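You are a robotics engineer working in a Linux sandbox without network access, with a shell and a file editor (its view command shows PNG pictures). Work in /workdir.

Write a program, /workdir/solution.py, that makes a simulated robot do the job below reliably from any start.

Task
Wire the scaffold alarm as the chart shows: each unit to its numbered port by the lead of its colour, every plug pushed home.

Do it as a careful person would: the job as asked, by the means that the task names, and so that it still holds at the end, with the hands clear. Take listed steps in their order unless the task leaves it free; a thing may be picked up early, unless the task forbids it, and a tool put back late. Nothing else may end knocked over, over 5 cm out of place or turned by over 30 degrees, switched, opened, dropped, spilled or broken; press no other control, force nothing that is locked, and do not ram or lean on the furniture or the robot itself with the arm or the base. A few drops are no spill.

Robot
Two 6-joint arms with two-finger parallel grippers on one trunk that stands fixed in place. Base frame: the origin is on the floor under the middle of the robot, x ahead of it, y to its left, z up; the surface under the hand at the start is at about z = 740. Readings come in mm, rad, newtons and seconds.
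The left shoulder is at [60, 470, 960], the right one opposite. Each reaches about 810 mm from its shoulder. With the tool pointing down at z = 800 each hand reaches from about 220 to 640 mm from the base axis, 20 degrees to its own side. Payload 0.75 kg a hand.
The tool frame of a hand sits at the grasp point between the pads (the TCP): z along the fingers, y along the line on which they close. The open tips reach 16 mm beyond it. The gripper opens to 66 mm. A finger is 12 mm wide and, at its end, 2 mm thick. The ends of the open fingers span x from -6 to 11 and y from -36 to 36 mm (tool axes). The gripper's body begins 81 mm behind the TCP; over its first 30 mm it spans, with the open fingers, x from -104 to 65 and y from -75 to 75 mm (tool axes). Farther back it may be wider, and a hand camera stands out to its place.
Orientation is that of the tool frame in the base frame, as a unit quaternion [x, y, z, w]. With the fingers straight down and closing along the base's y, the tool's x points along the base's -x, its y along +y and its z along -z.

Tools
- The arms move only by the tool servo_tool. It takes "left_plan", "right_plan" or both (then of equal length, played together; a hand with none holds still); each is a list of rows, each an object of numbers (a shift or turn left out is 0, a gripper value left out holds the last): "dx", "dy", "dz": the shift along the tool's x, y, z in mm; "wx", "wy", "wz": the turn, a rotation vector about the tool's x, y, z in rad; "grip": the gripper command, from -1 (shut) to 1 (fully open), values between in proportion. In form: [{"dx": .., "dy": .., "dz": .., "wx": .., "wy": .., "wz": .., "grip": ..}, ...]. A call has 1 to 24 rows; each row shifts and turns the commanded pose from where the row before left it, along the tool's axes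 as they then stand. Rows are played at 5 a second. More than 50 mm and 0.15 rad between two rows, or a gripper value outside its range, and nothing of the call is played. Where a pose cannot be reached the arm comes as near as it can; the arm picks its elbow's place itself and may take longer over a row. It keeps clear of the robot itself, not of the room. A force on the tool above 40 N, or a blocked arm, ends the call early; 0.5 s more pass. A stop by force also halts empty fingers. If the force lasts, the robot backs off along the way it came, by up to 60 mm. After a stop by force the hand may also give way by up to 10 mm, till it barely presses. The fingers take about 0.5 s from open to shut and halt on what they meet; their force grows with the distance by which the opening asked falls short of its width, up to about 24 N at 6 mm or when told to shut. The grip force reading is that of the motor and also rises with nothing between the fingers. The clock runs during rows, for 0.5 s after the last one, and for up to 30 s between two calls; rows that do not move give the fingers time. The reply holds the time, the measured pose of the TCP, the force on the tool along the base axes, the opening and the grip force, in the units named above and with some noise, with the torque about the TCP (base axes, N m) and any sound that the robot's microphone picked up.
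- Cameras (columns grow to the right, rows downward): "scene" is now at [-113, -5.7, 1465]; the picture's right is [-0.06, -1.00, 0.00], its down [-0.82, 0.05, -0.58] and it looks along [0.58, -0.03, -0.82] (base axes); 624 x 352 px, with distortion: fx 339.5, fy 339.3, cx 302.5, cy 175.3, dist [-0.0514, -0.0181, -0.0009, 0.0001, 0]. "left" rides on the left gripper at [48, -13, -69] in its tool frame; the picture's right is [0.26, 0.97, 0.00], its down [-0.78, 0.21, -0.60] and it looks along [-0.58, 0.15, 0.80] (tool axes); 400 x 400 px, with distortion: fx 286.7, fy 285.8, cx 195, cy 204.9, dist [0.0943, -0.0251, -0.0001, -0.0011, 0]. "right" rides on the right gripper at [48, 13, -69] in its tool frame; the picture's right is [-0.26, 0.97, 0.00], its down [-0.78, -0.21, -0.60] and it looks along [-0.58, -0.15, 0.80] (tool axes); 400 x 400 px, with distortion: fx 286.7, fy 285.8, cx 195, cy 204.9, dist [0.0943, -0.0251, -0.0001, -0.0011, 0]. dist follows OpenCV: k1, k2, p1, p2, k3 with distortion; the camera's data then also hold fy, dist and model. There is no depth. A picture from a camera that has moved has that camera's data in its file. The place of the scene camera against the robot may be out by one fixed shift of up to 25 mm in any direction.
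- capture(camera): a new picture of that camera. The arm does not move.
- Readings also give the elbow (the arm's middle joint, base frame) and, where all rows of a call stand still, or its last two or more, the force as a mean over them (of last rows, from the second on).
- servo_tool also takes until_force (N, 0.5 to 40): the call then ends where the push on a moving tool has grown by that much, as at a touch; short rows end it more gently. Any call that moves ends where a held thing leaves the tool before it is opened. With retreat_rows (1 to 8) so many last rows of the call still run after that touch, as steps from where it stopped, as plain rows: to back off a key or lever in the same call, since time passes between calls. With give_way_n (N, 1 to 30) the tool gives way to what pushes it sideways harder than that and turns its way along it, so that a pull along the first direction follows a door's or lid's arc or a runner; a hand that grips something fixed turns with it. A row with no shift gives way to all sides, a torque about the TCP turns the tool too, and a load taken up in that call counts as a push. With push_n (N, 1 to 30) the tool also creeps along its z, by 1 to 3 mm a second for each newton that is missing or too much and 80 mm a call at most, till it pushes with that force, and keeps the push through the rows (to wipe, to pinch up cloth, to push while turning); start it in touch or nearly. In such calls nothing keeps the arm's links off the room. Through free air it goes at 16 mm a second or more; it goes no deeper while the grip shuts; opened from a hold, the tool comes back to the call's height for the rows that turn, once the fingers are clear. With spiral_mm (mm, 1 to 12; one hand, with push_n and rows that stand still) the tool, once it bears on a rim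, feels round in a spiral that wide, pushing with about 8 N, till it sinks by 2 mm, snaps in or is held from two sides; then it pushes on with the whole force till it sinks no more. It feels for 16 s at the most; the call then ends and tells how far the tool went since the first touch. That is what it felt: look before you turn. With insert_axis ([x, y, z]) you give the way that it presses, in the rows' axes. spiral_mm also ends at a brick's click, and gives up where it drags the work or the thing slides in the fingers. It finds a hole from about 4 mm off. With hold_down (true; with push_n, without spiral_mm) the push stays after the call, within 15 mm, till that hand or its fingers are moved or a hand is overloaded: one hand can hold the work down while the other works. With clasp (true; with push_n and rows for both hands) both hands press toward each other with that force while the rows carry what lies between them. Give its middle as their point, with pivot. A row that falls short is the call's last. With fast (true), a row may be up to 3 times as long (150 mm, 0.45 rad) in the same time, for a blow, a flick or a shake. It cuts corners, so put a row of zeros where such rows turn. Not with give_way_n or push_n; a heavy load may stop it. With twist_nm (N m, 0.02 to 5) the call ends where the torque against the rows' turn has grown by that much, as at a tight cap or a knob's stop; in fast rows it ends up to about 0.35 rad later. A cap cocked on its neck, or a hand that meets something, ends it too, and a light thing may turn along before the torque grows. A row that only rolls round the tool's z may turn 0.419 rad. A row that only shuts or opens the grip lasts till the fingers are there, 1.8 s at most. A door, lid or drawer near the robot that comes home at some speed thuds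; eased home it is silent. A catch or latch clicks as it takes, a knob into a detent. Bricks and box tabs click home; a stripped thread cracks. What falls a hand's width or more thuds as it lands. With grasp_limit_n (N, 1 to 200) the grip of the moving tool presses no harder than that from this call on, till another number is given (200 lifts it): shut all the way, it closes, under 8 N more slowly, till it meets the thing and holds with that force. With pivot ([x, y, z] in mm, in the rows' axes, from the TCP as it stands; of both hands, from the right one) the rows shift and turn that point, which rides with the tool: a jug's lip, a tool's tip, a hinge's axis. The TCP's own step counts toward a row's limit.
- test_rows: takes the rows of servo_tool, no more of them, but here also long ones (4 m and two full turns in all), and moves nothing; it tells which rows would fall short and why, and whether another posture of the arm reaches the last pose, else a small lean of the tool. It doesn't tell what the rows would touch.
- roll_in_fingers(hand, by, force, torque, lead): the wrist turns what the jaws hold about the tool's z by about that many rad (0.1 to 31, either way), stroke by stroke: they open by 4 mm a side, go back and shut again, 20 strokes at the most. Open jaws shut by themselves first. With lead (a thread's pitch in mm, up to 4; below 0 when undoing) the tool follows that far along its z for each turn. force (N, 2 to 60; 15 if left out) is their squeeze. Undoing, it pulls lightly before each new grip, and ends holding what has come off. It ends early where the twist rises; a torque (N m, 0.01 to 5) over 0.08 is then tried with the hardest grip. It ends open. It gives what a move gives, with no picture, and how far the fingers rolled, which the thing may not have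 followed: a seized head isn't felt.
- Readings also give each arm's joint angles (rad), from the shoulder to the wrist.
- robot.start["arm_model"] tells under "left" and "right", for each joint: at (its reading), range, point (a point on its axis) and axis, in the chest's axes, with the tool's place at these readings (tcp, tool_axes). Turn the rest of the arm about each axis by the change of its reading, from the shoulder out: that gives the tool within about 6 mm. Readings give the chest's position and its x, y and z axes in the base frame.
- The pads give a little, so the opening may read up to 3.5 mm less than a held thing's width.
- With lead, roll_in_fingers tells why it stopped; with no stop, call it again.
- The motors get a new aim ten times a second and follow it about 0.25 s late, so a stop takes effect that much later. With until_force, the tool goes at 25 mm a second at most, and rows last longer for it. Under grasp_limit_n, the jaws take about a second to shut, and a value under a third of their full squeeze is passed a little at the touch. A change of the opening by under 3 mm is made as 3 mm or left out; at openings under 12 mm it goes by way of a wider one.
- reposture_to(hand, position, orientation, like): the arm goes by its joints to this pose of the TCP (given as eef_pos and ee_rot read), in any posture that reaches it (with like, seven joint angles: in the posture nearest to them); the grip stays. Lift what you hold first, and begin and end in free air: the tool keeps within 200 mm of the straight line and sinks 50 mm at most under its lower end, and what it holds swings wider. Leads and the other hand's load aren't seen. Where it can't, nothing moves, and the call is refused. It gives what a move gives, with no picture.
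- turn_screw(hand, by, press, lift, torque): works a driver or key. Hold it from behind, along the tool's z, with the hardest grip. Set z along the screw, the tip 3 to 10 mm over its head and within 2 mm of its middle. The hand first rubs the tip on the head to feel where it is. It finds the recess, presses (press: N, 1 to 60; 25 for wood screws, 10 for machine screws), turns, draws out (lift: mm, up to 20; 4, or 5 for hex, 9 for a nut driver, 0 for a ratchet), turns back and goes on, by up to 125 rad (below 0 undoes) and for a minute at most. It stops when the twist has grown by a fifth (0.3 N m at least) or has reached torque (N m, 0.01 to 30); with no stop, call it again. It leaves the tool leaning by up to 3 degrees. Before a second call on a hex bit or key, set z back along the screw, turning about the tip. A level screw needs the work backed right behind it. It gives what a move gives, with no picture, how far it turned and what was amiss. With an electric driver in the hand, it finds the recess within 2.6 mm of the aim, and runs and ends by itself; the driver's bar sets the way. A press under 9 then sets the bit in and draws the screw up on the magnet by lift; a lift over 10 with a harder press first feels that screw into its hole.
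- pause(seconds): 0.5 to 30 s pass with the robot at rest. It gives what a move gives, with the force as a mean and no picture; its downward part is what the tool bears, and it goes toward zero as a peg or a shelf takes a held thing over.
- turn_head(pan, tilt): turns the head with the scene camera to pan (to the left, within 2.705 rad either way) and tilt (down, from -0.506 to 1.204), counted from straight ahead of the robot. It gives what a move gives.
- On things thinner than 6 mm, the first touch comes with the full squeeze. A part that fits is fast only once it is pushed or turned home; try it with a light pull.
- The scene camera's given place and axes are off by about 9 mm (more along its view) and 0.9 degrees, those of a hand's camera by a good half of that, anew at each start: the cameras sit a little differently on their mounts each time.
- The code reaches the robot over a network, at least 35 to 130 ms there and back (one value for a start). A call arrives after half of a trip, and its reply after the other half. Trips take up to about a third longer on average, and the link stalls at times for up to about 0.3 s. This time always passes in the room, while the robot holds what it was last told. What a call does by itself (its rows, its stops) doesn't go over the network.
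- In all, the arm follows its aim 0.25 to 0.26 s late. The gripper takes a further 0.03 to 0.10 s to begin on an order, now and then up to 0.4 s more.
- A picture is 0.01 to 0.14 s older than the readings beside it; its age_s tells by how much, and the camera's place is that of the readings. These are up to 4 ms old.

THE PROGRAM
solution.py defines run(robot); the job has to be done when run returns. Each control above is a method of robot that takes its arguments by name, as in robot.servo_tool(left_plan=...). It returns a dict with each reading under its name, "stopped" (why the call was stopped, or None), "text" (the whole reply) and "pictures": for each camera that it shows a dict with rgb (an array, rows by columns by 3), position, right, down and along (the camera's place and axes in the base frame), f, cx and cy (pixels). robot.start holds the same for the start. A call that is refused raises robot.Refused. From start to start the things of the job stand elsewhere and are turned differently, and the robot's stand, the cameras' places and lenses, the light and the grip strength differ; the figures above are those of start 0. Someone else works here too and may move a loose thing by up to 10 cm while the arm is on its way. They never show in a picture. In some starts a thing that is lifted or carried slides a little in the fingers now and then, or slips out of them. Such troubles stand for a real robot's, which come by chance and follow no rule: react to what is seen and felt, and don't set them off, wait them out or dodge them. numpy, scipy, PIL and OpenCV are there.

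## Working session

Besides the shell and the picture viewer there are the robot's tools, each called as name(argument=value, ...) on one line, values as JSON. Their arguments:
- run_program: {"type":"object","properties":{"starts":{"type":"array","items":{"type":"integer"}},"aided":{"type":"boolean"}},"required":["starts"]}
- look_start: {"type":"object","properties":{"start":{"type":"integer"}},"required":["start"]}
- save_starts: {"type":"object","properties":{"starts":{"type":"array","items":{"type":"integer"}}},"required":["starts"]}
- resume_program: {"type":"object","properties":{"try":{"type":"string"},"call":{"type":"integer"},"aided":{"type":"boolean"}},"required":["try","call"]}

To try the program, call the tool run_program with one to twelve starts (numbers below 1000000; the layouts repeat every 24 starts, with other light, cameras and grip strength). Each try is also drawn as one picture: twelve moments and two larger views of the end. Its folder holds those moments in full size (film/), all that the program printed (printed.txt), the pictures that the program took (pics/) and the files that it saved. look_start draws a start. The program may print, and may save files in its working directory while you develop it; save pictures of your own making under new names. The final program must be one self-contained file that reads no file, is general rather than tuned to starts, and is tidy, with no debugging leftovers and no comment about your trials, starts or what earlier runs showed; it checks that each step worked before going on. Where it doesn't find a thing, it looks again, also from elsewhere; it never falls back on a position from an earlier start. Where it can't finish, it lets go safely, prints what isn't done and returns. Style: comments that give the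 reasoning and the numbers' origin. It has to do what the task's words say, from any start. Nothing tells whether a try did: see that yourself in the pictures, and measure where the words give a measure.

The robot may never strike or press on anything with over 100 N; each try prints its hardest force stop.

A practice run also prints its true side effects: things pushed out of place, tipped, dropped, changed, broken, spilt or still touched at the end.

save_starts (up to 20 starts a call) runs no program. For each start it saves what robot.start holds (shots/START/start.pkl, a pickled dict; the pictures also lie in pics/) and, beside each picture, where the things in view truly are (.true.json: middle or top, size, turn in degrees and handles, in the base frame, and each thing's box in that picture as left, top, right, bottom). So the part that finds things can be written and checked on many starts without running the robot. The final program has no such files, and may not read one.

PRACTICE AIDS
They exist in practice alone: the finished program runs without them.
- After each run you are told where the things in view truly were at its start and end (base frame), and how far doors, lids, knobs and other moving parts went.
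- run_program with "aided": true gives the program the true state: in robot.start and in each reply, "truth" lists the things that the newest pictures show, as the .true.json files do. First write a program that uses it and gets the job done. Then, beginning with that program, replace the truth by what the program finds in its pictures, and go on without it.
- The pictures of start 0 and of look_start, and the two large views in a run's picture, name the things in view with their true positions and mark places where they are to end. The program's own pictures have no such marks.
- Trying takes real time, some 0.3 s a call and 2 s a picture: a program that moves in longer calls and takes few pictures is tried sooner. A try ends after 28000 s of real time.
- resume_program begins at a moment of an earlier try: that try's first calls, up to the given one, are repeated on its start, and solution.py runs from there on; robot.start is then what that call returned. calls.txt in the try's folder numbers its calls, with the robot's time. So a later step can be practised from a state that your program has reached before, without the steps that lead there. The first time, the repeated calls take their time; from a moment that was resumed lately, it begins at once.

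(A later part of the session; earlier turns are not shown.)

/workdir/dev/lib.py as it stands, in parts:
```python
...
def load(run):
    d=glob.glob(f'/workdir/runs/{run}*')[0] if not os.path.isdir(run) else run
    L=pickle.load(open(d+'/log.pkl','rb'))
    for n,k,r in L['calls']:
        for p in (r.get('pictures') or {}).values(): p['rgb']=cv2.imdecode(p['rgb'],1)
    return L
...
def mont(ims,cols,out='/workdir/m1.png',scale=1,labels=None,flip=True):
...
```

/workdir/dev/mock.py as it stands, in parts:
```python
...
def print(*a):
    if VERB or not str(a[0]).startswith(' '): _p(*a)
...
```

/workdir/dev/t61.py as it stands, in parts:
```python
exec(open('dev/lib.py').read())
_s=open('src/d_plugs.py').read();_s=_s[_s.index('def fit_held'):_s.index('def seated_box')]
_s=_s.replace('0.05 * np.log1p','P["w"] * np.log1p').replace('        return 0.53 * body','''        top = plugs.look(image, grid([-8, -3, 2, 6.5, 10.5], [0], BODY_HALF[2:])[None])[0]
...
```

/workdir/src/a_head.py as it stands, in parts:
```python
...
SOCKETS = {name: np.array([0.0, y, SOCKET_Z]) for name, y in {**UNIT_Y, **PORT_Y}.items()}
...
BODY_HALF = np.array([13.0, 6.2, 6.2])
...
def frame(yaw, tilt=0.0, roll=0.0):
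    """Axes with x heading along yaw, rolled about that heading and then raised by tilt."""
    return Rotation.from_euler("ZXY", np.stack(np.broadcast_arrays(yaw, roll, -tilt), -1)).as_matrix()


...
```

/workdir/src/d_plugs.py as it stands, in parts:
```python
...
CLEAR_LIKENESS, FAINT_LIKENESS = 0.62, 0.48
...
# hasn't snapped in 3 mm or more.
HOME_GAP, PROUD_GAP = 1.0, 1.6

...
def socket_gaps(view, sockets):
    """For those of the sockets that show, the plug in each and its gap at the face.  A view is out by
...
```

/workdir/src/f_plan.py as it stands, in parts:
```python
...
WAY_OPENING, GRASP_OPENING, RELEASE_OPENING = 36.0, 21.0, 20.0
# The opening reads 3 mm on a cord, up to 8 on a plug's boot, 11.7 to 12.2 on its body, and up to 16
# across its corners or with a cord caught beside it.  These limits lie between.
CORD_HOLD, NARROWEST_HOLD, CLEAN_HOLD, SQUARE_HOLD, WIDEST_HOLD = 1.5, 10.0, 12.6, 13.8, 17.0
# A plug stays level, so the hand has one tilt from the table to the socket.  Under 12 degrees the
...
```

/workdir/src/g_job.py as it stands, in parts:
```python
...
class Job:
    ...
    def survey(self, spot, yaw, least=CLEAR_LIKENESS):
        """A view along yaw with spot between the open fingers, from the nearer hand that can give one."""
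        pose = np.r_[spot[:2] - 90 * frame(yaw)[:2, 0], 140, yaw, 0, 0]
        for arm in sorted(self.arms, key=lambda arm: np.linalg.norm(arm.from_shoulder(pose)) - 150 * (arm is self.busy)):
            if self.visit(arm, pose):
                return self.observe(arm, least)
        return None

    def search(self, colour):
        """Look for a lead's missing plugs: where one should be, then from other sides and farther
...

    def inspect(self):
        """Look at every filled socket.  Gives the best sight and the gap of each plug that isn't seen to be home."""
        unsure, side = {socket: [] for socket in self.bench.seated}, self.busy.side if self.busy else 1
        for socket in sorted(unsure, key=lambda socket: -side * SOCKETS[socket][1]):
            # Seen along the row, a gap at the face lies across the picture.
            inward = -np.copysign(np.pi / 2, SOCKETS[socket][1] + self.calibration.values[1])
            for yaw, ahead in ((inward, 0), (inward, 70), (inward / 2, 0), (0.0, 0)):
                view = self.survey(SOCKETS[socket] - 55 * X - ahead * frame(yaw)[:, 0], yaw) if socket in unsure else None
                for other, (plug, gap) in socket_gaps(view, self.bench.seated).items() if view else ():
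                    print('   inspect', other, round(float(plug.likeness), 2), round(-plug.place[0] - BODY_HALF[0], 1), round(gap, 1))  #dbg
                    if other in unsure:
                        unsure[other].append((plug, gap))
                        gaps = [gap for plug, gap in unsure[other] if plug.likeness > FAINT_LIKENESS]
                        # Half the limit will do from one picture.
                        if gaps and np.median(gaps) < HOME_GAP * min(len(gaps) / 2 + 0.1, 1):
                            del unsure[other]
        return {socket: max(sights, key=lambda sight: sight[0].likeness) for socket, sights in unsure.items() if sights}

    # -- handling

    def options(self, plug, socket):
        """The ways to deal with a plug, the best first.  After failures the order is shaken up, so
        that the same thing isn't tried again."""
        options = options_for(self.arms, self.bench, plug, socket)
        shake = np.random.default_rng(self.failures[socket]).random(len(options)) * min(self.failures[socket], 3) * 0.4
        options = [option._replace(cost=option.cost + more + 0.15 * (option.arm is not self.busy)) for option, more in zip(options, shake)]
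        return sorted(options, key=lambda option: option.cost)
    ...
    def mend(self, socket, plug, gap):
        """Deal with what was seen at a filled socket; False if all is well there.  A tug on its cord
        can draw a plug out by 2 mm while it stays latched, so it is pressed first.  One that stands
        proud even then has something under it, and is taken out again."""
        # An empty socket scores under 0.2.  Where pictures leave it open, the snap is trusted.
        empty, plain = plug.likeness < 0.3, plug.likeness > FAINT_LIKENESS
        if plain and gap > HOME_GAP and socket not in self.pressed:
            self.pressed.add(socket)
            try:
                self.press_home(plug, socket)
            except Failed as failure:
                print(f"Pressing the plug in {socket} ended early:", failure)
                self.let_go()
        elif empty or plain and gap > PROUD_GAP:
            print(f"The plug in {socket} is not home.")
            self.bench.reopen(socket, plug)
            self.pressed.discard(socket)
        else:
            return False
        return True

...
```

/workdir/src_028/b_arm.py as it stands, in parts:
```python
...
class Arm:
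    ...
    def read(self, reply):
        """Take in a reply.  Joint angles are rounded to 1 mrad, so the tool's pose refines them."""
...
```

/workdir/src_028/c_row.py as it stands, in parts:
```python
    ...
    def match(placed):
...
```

```bash
cd /workdir && sed -n 1,75p runs/029_start982/dbg.txt | cut -c1-210; grep -n "Trying\|Another\|PLUG\|inspect" runs/029_start982/dbg.txt | cut -c1-170 | tail -50
```

```text
[0] PLUG black LAMP [-110. -358.    7.] -93 0.86 right cost 0.28 yaw, tilt, roll [-93.  24.   0.] rest None
[3] Trying again: the black plug is no longer where it was
[5]    search black [-109.8 -358.3   -1.6] 0.62 []
[7]    search black [ -60.  -360.    -1.6] 0.62 []
[9]    search black [-180.  -360.    -1.6] 0.62 []
[11]    search black [-109.8 -358.3    0. ] 0.62 []
[13]    search black [ -60. -360.    0.] 0.62 []
[15]    search black [ -60.  -180.    -1.6] 0.62 []
[17]    search black [ -60.  -540.    -1.6] 0.62 []
[19]    search black [-180.  -180.    -1.6] 0.62 []
[21]    search black [-180. -360.    0.] 0.62 [([-11.0, -262.0], -68, 0.67)]
[21] Trying again: the black plug can't be taken where it lies
[32] DRAG black [ -11. -262.    6.] 47 [ -54. -228.    2.] 165 right 1.64 [345.  20.   0.] to [-115. -108.]
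[37]    above 17 [ 0.6 -1.1 17.3]
[38]    down 8 [-0.1 -1.   8.1] -1
[39]    down 3 [0.9 1.3 4.2] 1
[40]    down -1 [1.4 1.8 1.6] 4
[41]    cord 0.5
[42] The plug stays where it is: the fingers didn't close on the black cord
[46]    search black [ -11.5 -261.5   -1.6] 0.62 []
[48]    search black [ -11.5 -261.5    0. ] 0.62 [([-33.0, -281.0], -123, 0.75)]
[48] PLUG black LAMP [ -33. -281.    6.] -123 0.75 right cost 3.94 yaw, tilt, roll [57. 12. -8.] rest [-125.   -225.      8.48    1.57    0.21    0.  ]
[50]    seen [ -33.3 -280.     6.4] -123 0.73 [-0.    0.03  1.  ]
[51]    landing -3.0 21.000000000000004
[53]    above 17 [ 0.5  0.2 17.3]
[54]    down 8 [0.1 0.5 8. ] 0
[55]    down 3 [ 0.  -0.8  2.4] 0
[56]    down -1 [ 0.9 -1.1  1.2] 4
[57]    width 12.0 F [ 0.  1. 10.]
[59]    put down [-122. -269.    8.]
[65]    search black [-122.4 -268.9   -1.6] 0.62 [([-138.0, -298.0], -138, 0.76)]
[65] PLUG black LAMP [-138. -298.    6.] -138 0.76 right cost 1.45 yaw, tilt, roll [-152.   16.    8.] rest None
[69]    seen [-138.1 -297.3    8. ] -129 0.76 [-0.02  0.41  0.91]
[69] PLUG black LAMP [-138. -297.    8.] -129 0.76 right cost 1.02 yaw, tilt, roll [-115.   24.   -8.] rest None
[74]    seen [-138.2 -298.4    8.1] -133 0.75 [-0.   -0.63  0.78]
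[75]    landing -24.0 26.322281703192687
[77]    above 17 [-2.1  1.  18.6]
[78]    down 8 [ 0.6 -0.1  7.3] 0
[79]    down 3 [-0.1  0.3  3.5] -1
[80]    down -1 [0.3 0.3 1.7] 6
[82]    slid in [ 1.6 -0.2  2.2] [ 9. 11. -5.]
[84]    down 2 [0.7 0.3 2.3] 0
[85]    down -1 [-0.3  1.   2.1] 15
[87]    width 16.8 F [0. 0. 0.]
[91]    width 16.8 F [7. 8. 0.]
[92]    lifted 16.8
[92] Trying again: the black plug sits badly in the fingers
[94]    put down [-164. -310.   12.]
[98]    search black [-164.2 -309.9   -1.6] 0.62 [([-166.0, -315.0], -107, 0.83)]
[98] PLUG black LAMP [-166. -315.    6.] -107 0.83 right cost 0.5 yaw, tilt, roll [-107.   20.   -8.] rest None
[100]    seen [-167.4 -314.2    6.3] -108 0.66 [-0.   -0.02  1.  ]
[101]    landing 0.0 21.0
[103]    above 17 [-1.9  0.7 18.6]
[104]    down 8 [0.7 0.1 7.3] 0
[105]    down 3 [-0.5  0.2  3. ] 0
[106]    down -1 [-0.9  0.5  2.2] 8
[107]    width 12.0 F [-8. -8. 12.]
[110]    held 12.0 pin [ 0.9 -0.2 -1.2] pitch -4 0.68 grip [-2.9  0.2  4.2]
[113]    near (0, 1) [-2.  -0.   1.7] slant 0
[114]    work 0 0 [   1.4 -384.6   37. ] [-6. -4.  4.]  
[115]    work 3 0 [   3.4 -383.8   36. ] [-9. -5.  3.]  
[116]    work 7 0 [   5.1 -383.7   36. ] [-14.  -3.   4.]  
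[117]    work 12 0 [   6.3 -383.5   36. ] [-17.  -2.   2.]  
[118]    work 18 0 [   6.8 -383.5   35.7] [-24.  -5.   2.]  
[119]    work 22 7 [   8.6 -383.8   35.5] [-29.  -1.   3.]  
[120]    work 24 11 [  10.8 -383.9   35.5] [-21.   1.  -2.]  
[121]    work 29 11 [  12.1 -384.1   35.5] [-26.   1.  -1.] snap 
[122]    work 22 0 [  12.1 -384.1   35.5] [-25.  -3.   1.] snap 
[123]    home [ 40. -12.]
[125] PLUG red port 1 [-120.   97.    7.] -101 0.87 left cost 0.67 yaw, tilt, roll [-101.   32.    0.] rest None
[129]    seen [-118.7   96.5    6.4] -105 0.72 [ 0.   -0.03  1.  ]
[130]    landing -9.0 21.0
[132]    above 17 [ 0.6  2.1 18.1]
[133]    down 8 [-0.1  1.7  9.1] 1
[134]    down 3 [-0.1 -0.2  3. ] -1
350:[519]    inspect port 4 0.98 0.5 0.6
351:[519]    inspect port 2 0.86 0.9 1.0
352:[519]    inspect KEYPAD 0.94 -0.3 -0.7
353:[519]    inspect port 3 0.75 -0.2 -0.7
354:[521]    inspect port 7 0.99 -0.6 -0.6
355:[521]    inspect port 4 0.9 0.2 0.2
356:[521]    inspect MOTION 0.98 -0.4 -0.4
357:[521]    inspect port 8 0.98 -0.1 -0.1
358:[521]    inspect port 6 0.9 -0.0 0.0
359:[521]    inspect port 5 0.94 0.3 0.4
360:[521]    inspect port 3 0.79 0.0 0.1
361:[524]    inspect port 7 0.99 -1.3 -0.3
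362:[524]    inspect MOTION 1.0 -0.9 0.3
363:[524]    inspect port 8 0.93 -0.9 0.3
364:[524]    inspect CAMERA 1.01 -1.1 0.0
365:[524]    inspect GATE 0.96 -1.6 -0.6
366:[526]    inspect LAMP 0.88 -0.4 -0.4
367:[526]    inspect CAMERA 0.99 -0.6 0.5
368:[526]    inspect GATE 0.91 -1.0 -0.1
378:[543]    inspect BEACON 0.83 0.8 0.2
379:[543]    inspect SIREN 0.83 0.5 -0.2
380:[543]    inspect BATTERY 0.9 0.6 -0.0
381:[545]    inspect BEACON 0.89 -0.0 -0.3
382:[545]    inspect SIREN 1.0 0.6 0.5
383:[545]    inspect port 1 0.98 0.1 -0.2
384:[545]    inspect port 2 0.87 1.2 1.1
385:[545]    inspect KEYPAD 0.92 0.1 -0.2
386:[545]    inspect port 3 0.76 0.3 0.2
387:[547]    inspect port 1 0.99 0.2 -0.6
388:[547]    inspect port 4 0.96 0.7 0.2
389:[547]    inspect port 2 0.88 1.3 0.8
390:[547]    inspect KEYPAD 0.98 -0.2 -1.0
391:[547]    inspect port 6 0.91 1.3 0.8
392:[547]    inspect port 5 0.96 0.8 0.4
393:[547]    inspect port 3 0.75 0.2 -0.6
394:[549]    inspect port 7 0.98 -0.7 -0.7
395:[549]    inspect port 4 0.89 0.6 0.7
396:[549]    inspect MOTION 1.0 -0.3 -0.3
397:[549]    inspect port 8 0.98 0.0 0.1
398:[549]    inspect port 6 0.88 -0.1 -0.1
399:[549]    inspect port 5 0.94 0.3 0.3
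400:[549]    inspect port 3 0.91 -0.0 0.0
401:[552]    inspect port 7 1.02 -0.9 -0.3
402:[552]    inspect MOTION 1.01 -0.4 0.4
403:[552]    inspect port 8 0.94 -0.4 0.4
404:[552]    inspect CAMERA 1.01 -0.8 -0.1
405:[552]    inspect GATE 0.96 -1.2 -0.6
406:[554]    inspect LAMP 0.87 -0.1 -0.0
407:[554]    inspect CAMERA 0.99 -0.7 0.3
408:[554]    inspect GATE 0.9 -1.1 -0.3
```

```bash
cd /workdir && cat dev/t30.py; python dev/t30.py 029_start982 22 49 1 4; grep -n "Trying\|Another\|boot\|press \|relaxed\|port 2" runs/029_start982/dbg.txt | cut -c1-170 | tail -32
```

```text
# raw hand views in a call range: t30.py RUN FROM TO [scale] [cols]
exec(open('dev/lib.py').read())
L=load(sys.argv[1]);a,b=int(sys.argv[2]),int(sys.argv[3]);M=[m for m in L['views'] if a<=m['call']<=b][:12]
mont([255*(L['calls'][m['call']-1][2]['pictures'][m['arm']]['rgb']/255.)**0.8 for m in M],int(sys.argv[5]) if len(sys.argv)>5 else 4,scale=float(sys.argv[4]) if len(sys.argv)>4 else 0.9,labels=[m['call'] for m in M])
2:[3] Trying again: the black plug is no longer where it was
12:[21] Trying again: the black plug can't be taken where it lies
47:[92] Trying again: the black plug sits badly in the fingers
129:[214] Trying again: the blue plug sits badly in the fingers
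131:[222] Another view is needed: the left hand did not get where it was sent
253:[404] Trying again: the white plug sits badly in the fingers
297:[467] Trying again: the white plug sits badly in the fingers
343:[517]    inspect port 2 0.88 1.3 0.6
351:[519]    inspect port 2 0.86 0.9 1.0
373:[534]    boot BEACON left [20. 30.] 5.8
374:[536]    press 10 [ 0.3 -0.   0.7] [-14.   4.  -1.] 
375:[537]    press 18 [ 3.3 -0.3  1.8] [-23.   4.   2.] 
376:[538]    press 22 [ 3.5 -0.5  1.9] [-18.  -4.   2.] 
377:[539]    relaxed [ 3.2 -0.7  1.9] [-3.  3.  0.] 
384:[545]    inspect port 2 0.87 1.2 1.1
389:[547]    inspect port 2 0.88 1.3 0.8
```

View /workdir/m1.png

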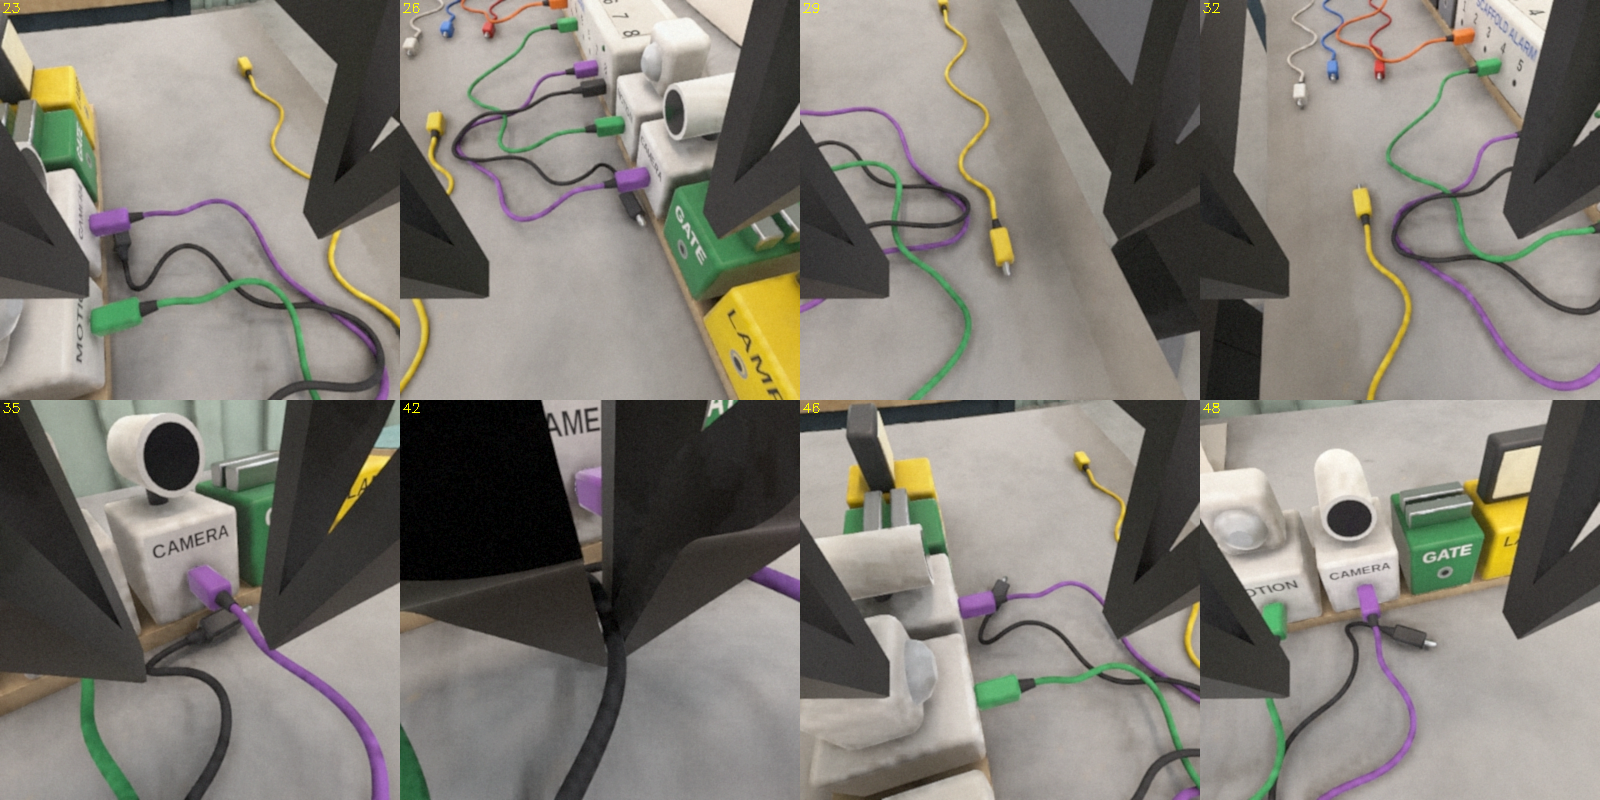

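```bash
cd /workdir && grep -h "width [0-6]\.\| cord [0-9]\|dragged" runs/02*/dbg.txt runs/016*/dbg.txt | awk '{print $2,$3}' | sort | uniq -c | sort -k3 -n | head -30; ls runs/028_start965; grep "inspect port 4\|port 4" runs/028_start965/dbg.txt | cut -c1-150; python - <<'EOF'
import re,glob,numpy as np,collections
for d in sorted(glob.glob('/workdir/runs/028*')+glob.glob('/workdir/runs/026*')):
    G=collections.defaultdict(list);last=0
    for l in open(d+'/dbg.txt'):
        m=re.match(r'\[(\d+)\]\s+inspect (port \d|\w+) ([-\d.]+) ([-\d.]+) ([-\d.]+)',l)
        if m:
            c=int(m[1])
            if c-last>8: G.clear()
            last=c
            if float(m[3])>0.48: G[m[2]].append(float(m[5]))
    print(d[-12:],{k:v for k,v in G.items() if np.median(v)>0.55})
EOF
```

```text
     11 width 0.0
      1 cord 0.5
      1 dragged 2.3
      1 width 3.0
      1 dragged 5.5
      1 width 5.6
      1 width 6.2
calls.txt
dbg.txt
film
film.png
log.pkl
pics
printed.txt
solution.py
[77] PLUG green port 4 [-144.  -99.    7.] 92 0.9 right cost 0.38 yaw, tilt, roll [92. 24.  0.] rest None 
[588]    inspect port 4 1.03 0.0 1.4
[591]    inspect port 4 0.98 -1.0 1.1
[593]    inspect port 4 1.0 -0.3 0.8
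[595]    inspect port 4 0.91 -1.1 1.5
[597]    inspect port 4 0.86 -1.9 0.6
[599]    inspect port 4 1.02 -0.0 0.5
026_start721 {'port 4': [1.0, 1.2, 0.5, 0.8, 1.0], 'port 6': [1.1, 1.7, 0.4, 0.4, 0.9]}
026_start723 {'port 8': [1.3, 0.7]}
026_start724 {'SIREN': [0.6, 1.0], 'CAMERA': [0.5, 0.9]}
026_start727 {}
026_start736 {'port 5': [0.4, 1.4]}
026_start737 {'GATE': [0.8, 0.5]}
026_start738 {}
026_start739 {'port 7': [1.5, 0.9, 1.0, 0.3], 'CAMERA': [0.8, 0.8, 0.5]}
026_start740 {}
026_start741 {'port 4': [0.7, 0.8], 'port 5': [0.7, 0.8]}
026_start742 {'BEACON': [2.0, 1.4, 1.9, 2.2, 1.5, 1.5], 'port 2': [0.9, 1.1], 'port 4': [0.6, 0.9, 1.6]}
026_start743 {}
028_start960 {}
028_start961 {'port 8': [0.7, 0.9, 0.4]}
028_start962 {}
028_start965 {'port 4': [1.4, 1.1, 0.8, 1.5, 0.6, 0.5], 'port 8': [0.8, 2.7, 0.6]}
028_start968 {'port 7': [0.9, 1.0, 0.6]}
028_start970 {'port 4': [0.9, 0.5]}
028_start973 {'BEACON': [0.8, 0.4]}
028_start976 {}
028_start978 {'CAMERA': [0.5, 0.7], 'port 8': [0.1, 1.2], 'port 7': [0.8, 1.1], 'SIREN': [0.8, 0.4]}
028_start979 {'port 7': [1.1, 0.5]}
028_start982 {}
028_start983 {'CAMERA': [1.0, 0.8]}
```

```bash
cd /workdir && python - <<'EOF'
p='src/f_plan.py'; s=open(p).read()
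s=s.replace('''# The opening reads 3 mm on a cord, up to 8 on a plug's boot, 11.7 to 12.2 on its body, and up to 16
# across its corners or with a cord caught beside it.  These limits lie between.
CORD_HOLD, NARROWEST_HOLD, CLEAN_HOLD, SQUARE_HOLD, WIDEST_HOLD = 1.5,''','''# The opening reads 0.5 to 3 mm on a cord, up to 8 on a plug's boot, 11.7 to 12.2 on its body, and up to
# 16 across its corners or with a cord caught beside it.  These limits lie between.
CORD_HOLD, NARROWEST_HOLD, CLEAN_HOLD, SQUARE_HOLD, WIDEST_HOLD = 0.15,''')
open(p,'w').write(s)
p='src/d_plugs.py'; s=open(p).read()
s=s.replace("HOME_GAP, PROUD_GAP = 1.0, 1.6","HOME_GAP, PROUD_GAP = 0.8, 1.6")
open(p,'w').write(s)
p='src/g_job.py'; s=open(p).read()
a=s.index('    def inspect(self):'); b=s.index('    # -- handling')
s=s[:a]+'''    def inspect(self):
        """Look at every filled socket.  Gives the best sight and the gap of each plug that isn't seen to be home."""
        plugs, gaps = ({socket: [] for socket in self.bench.seated} for _ in range(2))
        side = self.busy.side if self.busy else 1
        for socket in sorted(plugs, key=lambda socket: -side * SOCKETS[socket][1]):
            # Seen along the row, a gap at the face lies across the picture.
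            inward = -np.copysign(np.pi / 2, SOCKETS[socket][1] + self.calibration.values[1])
            for yaw, ahead in ((inward, 0), (inward, 70), (inward / 2, 0), (0.0, 0)):
                view = self.survey(SOCKETS[socket] - 55 * X - ahead * frame(yaw)[:, 0], yaw) if socket in plugs else None
                for other, (plug, gap) in socket_gaps(view, self.bench.seated).items() if view else ():
                    print('   inspect', other, round(float(plug.likeness), 2), round(-plug.place[0] - BODY_HALF[0], 1), round(gap, 1))  #dbg
                    if other in plugs:
                        plugs[other].append(plug)
                        gaps[other] += [gap] * (plug.likeness > FAINT_LIKENESS)
                        # One picture is out by 0.4 mm, so the whole limit is only allowed for three.
                        if gaps[other] and np.median(gaps[other]) < HOME_GAP * min(0.3 + len(gaps[other]) / 4, 1):
                            del plugs[other]
        return {socket: (max(sights, key=lambda plug: plug.likeness), np.median(gaps[socket] or [0])) for socket, sights in plugs.items() if sights}

'''+s[b:]
s=s.replace("gaps[other] += [gap] * (plug.likeness > FAINT_LIKENESS)","gaps[other] += [gap] if plug.likeness > FAINT_LIKENESS else []")
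s=s.replace('''        empty, plain = plug.likeness < 0.3, plug.likeness > FAINT_LIKENESS
        if plain and gap > HOME_GAP and socket not in self.pressed:''','''        if gap > HOME_GAP and socket not in self.pressed:''')
s=s.replace('''        elif empty or plain and gap > PROUD_GAP:''','''        elif plug.likeness < 0.3 or gap > PROUD_GAP:''')
s=s.replace('''        # An empty socket scores under 0.2.  Where pictures leave it open, the snap is trusted.
        if gap''','''        if gap''')
s=s.replace('''        elif plug.likeness < 0.3 or gap > PROUD_GAP:
''','''        elif plug.likeness < 0.3 or gap > PROUD_GAP:
            # An empty socket scores under 0.2.  Where pictures leave it open, the snap is trusted.
''')
open(p,'w').write(s)
EOF
sed -n '115,136p;238,256p;284,300p' runs/029_start982/dbg.txt | cut -c1-170; grep -n "^ *22[0-3]" runs/029_start982/calls.txt | cut -c1-300
```

```text
[195]    above 17 [-3.6  4.1 17.5]
[196]    above 21 [-2.7  2.8 20. ]
[197]    above 17 [-2.3  2.4 17.3]
[198]    down 8 [-2.3  3.3  7.9] 1
[199]    down 3 [-2.8  1.2  2.6] 1
[200]    down -1 [-3.   1.8  1.3] 14
[202]    width 12.0 F [2. 5. 0.]
[205]    held 12.0 pin [-1.2  0.4  0.1] pitch 0 0.74 grip [-4.9 -0.4  5.1]
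[208]    near (0, 1) [ -6.8  22.8 -12.8] slant 0
[209]    work 0 0 [-7.   5.1 21.8] [-4.  2.  5.]  stopped
[210]    work 3 0 [-6.2  4.3 21. ] [-2.  0.  5.]  stopped
[211]    work 7 0 [-6.2  4.3 21.2] [-2. -0.  5.]  stopped
[212]    misjudged [24.  0.]
[214]    held 12.0 pin [-0.4 -0.3  1. ] pitch 2 0.66 grip [-11.4  -1.3  10.4]
[214] Trying again: the blue plug sits badly in the fingers
[216]    put down [-57.   5.   3.]
[222] Another view is needed: the left hand did not get where it was sent
[227]    search blue [-57.4   4.8   0. ] 0.62 [([-63.0, -7.0], -28, 0.94)]
[230]    search blue [-133.1  265.9    1.6] 0.62 [([-63.0, -7.0], -28, 0.94), ([-149.0, 298.0], 76, 0.87)]
[230] PLUG blue port 5 [-63.  -7.   8.] -28 0.94 left cost 0.6 yaw, tilt, roll [-28.  20.   8.] rest None
[233]    seen [-61.1 -11.5   7.8] -28 0.85 [ 0.03 -0.06  1.  ]
[234]    landing -6.0 21.0
[383]    work 12 0 [ 4.1 54.3 34.7] [-18.   5.   1.]  
[384]    work 18 0 [ 6.4 54.8 34.5] [-23.   8.   0.]  
[385]    work 22 7 [ 8.5 54.8 34.4] [-26.   6.   4.] snap 
[386]    work 22 0 [ 8.6 54.8 34.3] [-28.   3.   5.] snap 
[387]    home [22.  6.]
[391]    search white [-190.1  311.4    1.6] 0.62 [([-188.0, 325.0], 96, 0.88)]
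[391] PLUG white SIREN [-188.  325.    6.] 96 0.88 left cost 0.76 yaw, tilt, roll [96. 24.  8.] rest None
[393]    seen [-188.9  324.2    6.3] 96 0.82 [-0.01  0.    1.  ]
[394]    landing -3.0 21.0
[396]    above 17 [ 0.4 -1.3 16.7]
[397]    down 8 [-1.4 -1.4  7.6] 0
[398]    down 3 [ 0.2 -0.2  3.2] -1
[399]    down -1 [ 1.1 -0.3  1.6] 11
[401]    width 12.0 F [-3.  3.  0.]
[404]    held 12.0 pin [-6.4  0.8 13.8] pitch 37 0.87 grip [ 2.9 -0.8  3.3]
[404] Trying again: the white plug sits badly in the fingers
[406]    put down [-86. 198.  13.]
[410]    search white [-86.1 197.7   1.6] 0.62 [([-89.0, 197.0], 22, 0.87)]
[410] PLUG white SIREN [-89. 197.   8.] 22 0.87 left cost 0.79 yaw, tilt, roll [22. 36.  0.] rest None
[453]    work 7 0 [  4.8 320.8  36.3] [-14.   4.   6.]  
[454]    work 12 0 [  5.2 322.7  32.7] [-18.   6.  -1.]  
[455]    work 18 0 [  5.8 322.5  33. ] [-21.   5.  -5.]  
[456]    work 22 7 [  7.1 322.5  33.4] [-24.   3.  -2.]  
[457]    work 24 11 [  7.4 322.5  33.3] [-29.   2.  -2.]  
[458]    work 29 11 [  9.1 322.4  33.8] [-33.   5.  -5.]  
[459]    work 29 14 [  9.  322.3  33.7] [-28.   3.  -2.]  
[460]    work 35 11 [  8.8 322.2  33.4] [-2. -2.  6.]  stopped
[461]    jammed [24. 24.]
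[462]    work -8 0 [  8.6 321.8  33.7] [17. -5.  0.]  
[463]    work -15 7 [  8.3 321.5  33.9] [25. -4. -3.]  
[464]    work -22 10 [ -8.2 322.9  26.8] [ 1. -1.  4.]  
[467]    held 11.7 pin [-6.9 -1.1 -0.8] pitch -2 0.84 grip [11.3 -0.2  2.8]
[467] Trying again: the white plug sits badly in the fingers
[469]    put down [-130.  231.    8.]
[473]    search white [-130.2  230.7    1.6] 0.62 [([-130.0, 239.0], 33, 0.81)]
[473] PLUG white SIREN [-130.  239.    6.] 33 0.81 left cost 0.99 yaw, tilt, roll [33. 40.  0.] rest None
220:220 396.0 s capture
221:221 397.7 s test_rows
222:222 399.5 s servo_tool
223:223 400.9 s servo_tool
```

```bash
cd /workdir && python dev/t30.py 029_start982 190 233 0.9 4; cp m1.png m2.png;  python dev/t30.py 029_start982 391 468 0.9 4; cat dev/g.sh; dev/g.sh 029_start982 202 224 all | cut -c1-260
```

```text
#!/bin/bash
# g.sh RUN FROM TO [all]
if [ -z "$4" ]; then grep -v -e "  down [83] " -e "  down -1" -e "push [24567] " /workdir/runs/$1*/dbg.txt; else cat /workdir/runs/$1*/dbg.txt; fi | awk -F'[][]' -v a=$2 -v b=$3 '($2>=a && $2<=b)' | sed 's/the force on the tool passed.*/40N/; s/yaw, tilt, roll/ytr/; s/ rest None//' | cut -c1-150
[202]    width 12.0 F [2. 5. 0.]
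[205]    held 12.0 pin [-1.2  0.4  0.1] pitch 0 0.74 grip [-4.9 -0.4  5.1]
[208]    near (0, 1) [ -6.8  22.8 -12.8] slant 0
[209]    work 0 0 [-7.   5.1 21.8] [-4.  2.  5.]  stopped
[210]    work 3 0 [-6.2  4.3 21. ] [-2.  0.  5.]  stopped
[211]    work 7 0 [-6.2  4.3 21.2] [-2. -0.  5.]  stopped
[212]    misjudged [24.  0.]
[214]    held 12.0 pin [-0.4 -0.3  1. ] pitch 2 0.66 grip [-11.4  -1.3  10.4]
[214] Trying again: the blue plug sits badly in the fingers
[216]    put down [-57.   5.   3.]
[222] Another view is needed: the left hand did not get where it was sent
```

View /workdir/m2.png

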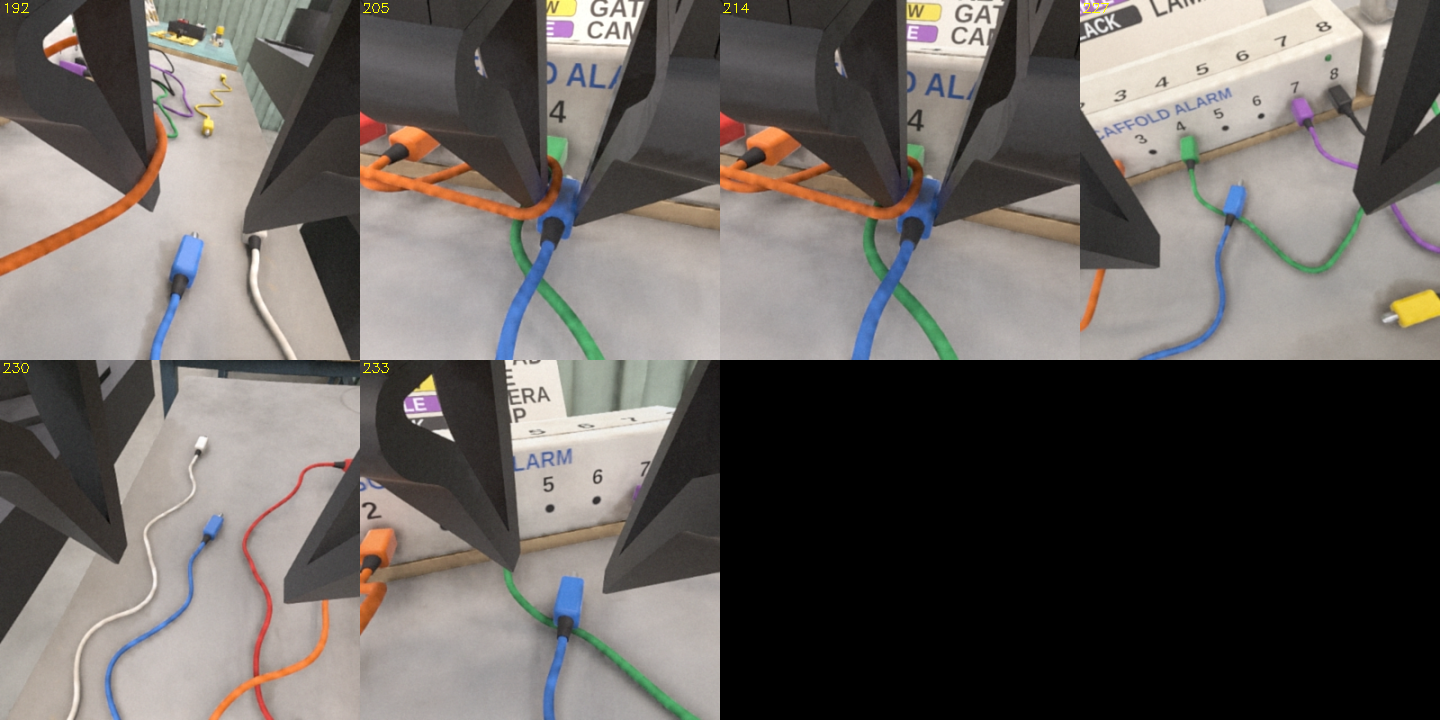

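View /workdir/m1.png

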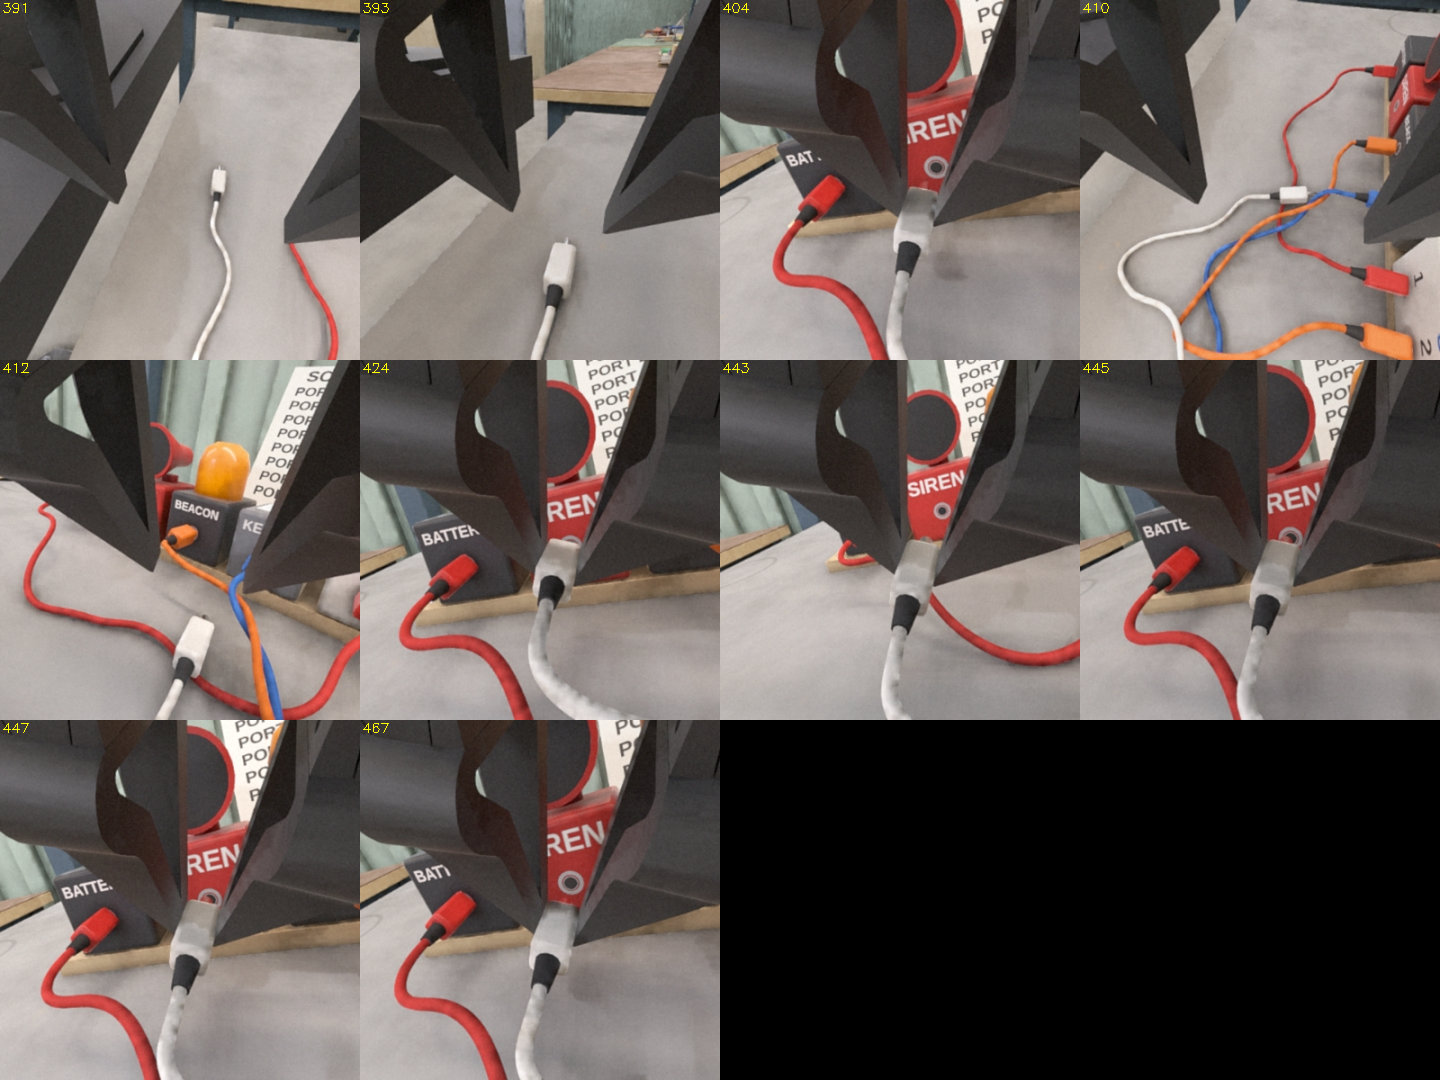

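```bash
cd /workdir && cat > dev/t74.py <<'EOF'
# hand's path before a hooked grasp
exec(open('dev/lib.py').read())
import re
ims=[];lab=[]
for a in sys.argv[1:]:
    r,c=a.split(':');c=int(c);L=load(r)
    d=glob.glob(f'runs/{r}*')[0]
    lines=[l.rstrip() for l in open(d+'/dbg.txt') if re.match(r'\[(\d+)\]',l) and c-16<=int(re.match(r'\[(\d+)\]',l)[1])<=c+14 and re.search('PLUG|home|search|Trying|landing|above',l)]
    print(r);print('\n'.join(l[:130] for l in lines))
    M=[m for m in L['views'] if c-8<=m['call']<=c+22][:4]
    for m in M+[M[-1]]*(4-len(M)):
        ims.append(255*(L['calls'][m['call']-1][2]['pictures'][m['arm']]['rgb']/255.)**0.8);lab.append(f"{r[-3:]} {m['call']}")
mont(ims,4,scale=0.8,labels=lab)
EOF
grep -n "40 N" runs/026*/dbg.txt runs/028*/dbg.txt | cut -c1-70;  python dev/t74.py 028_start973:271 028_start983:380 028_start968:309
```

```text
runs/026_start739/dbg.txt:252:[414] Trying again: stopped in row 6 (ri
runs/026_start742/dbg.txt:226:[374] Another view is needed: stopped in
runs/028_start968/dbg.txt:196:[327] Trying again: stopped in row 4 (ri
runs/028_start973/dbg.txt:162:[281] Trying again: stopped in row 5 (le
runs/028_start982/dbg.txt:239:[443] Trying again: stopped in row 2 (le
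runs/028_start983/dbg.txt:235:[390] Trying again: stopped in row 8 (le
028_start973
[267]    home [20.  0.]
[269] PLUG blue port 5 [-162.   97.    7.] -90 0.87 left cost 1.62 yaw, tilt, roll [-90.  32.  -8.] rest None
[272]    landing -3.0 21.0
[274]    above 17 [ 0.8  0.2 18. ]
[281] Trying again: stopped in row 5 (left hand): the force on the tool passed its limit at 40 N (the readings are from after the 
028_start983
[375]    home [19.  6.]
[377] PLUG blue port 5 [-184.  117.    7.] -105 0.9 left cost 0.42 yaw, tilt, roll [-105.   24.   -8.] rest None
[381]    landing -3.0 21.0
[383]    above 17 [-0.7  2.5 18.2]
[390] Trying again: stopped in row 8 (left hand): the force on the tool passed its limit at 40 N (the readings are from after the 
028_start968
[303]    home [24.  0.]
[305] PLUG green port 4 [-143. -124.    7.] 93 0.82 right cost 1.16 yaw, tilt, roll [93. 32.  0.] rest None
[310]    landing -15.0 17.0
[312]    above 17 [ 2.   0.3 18.4]
```

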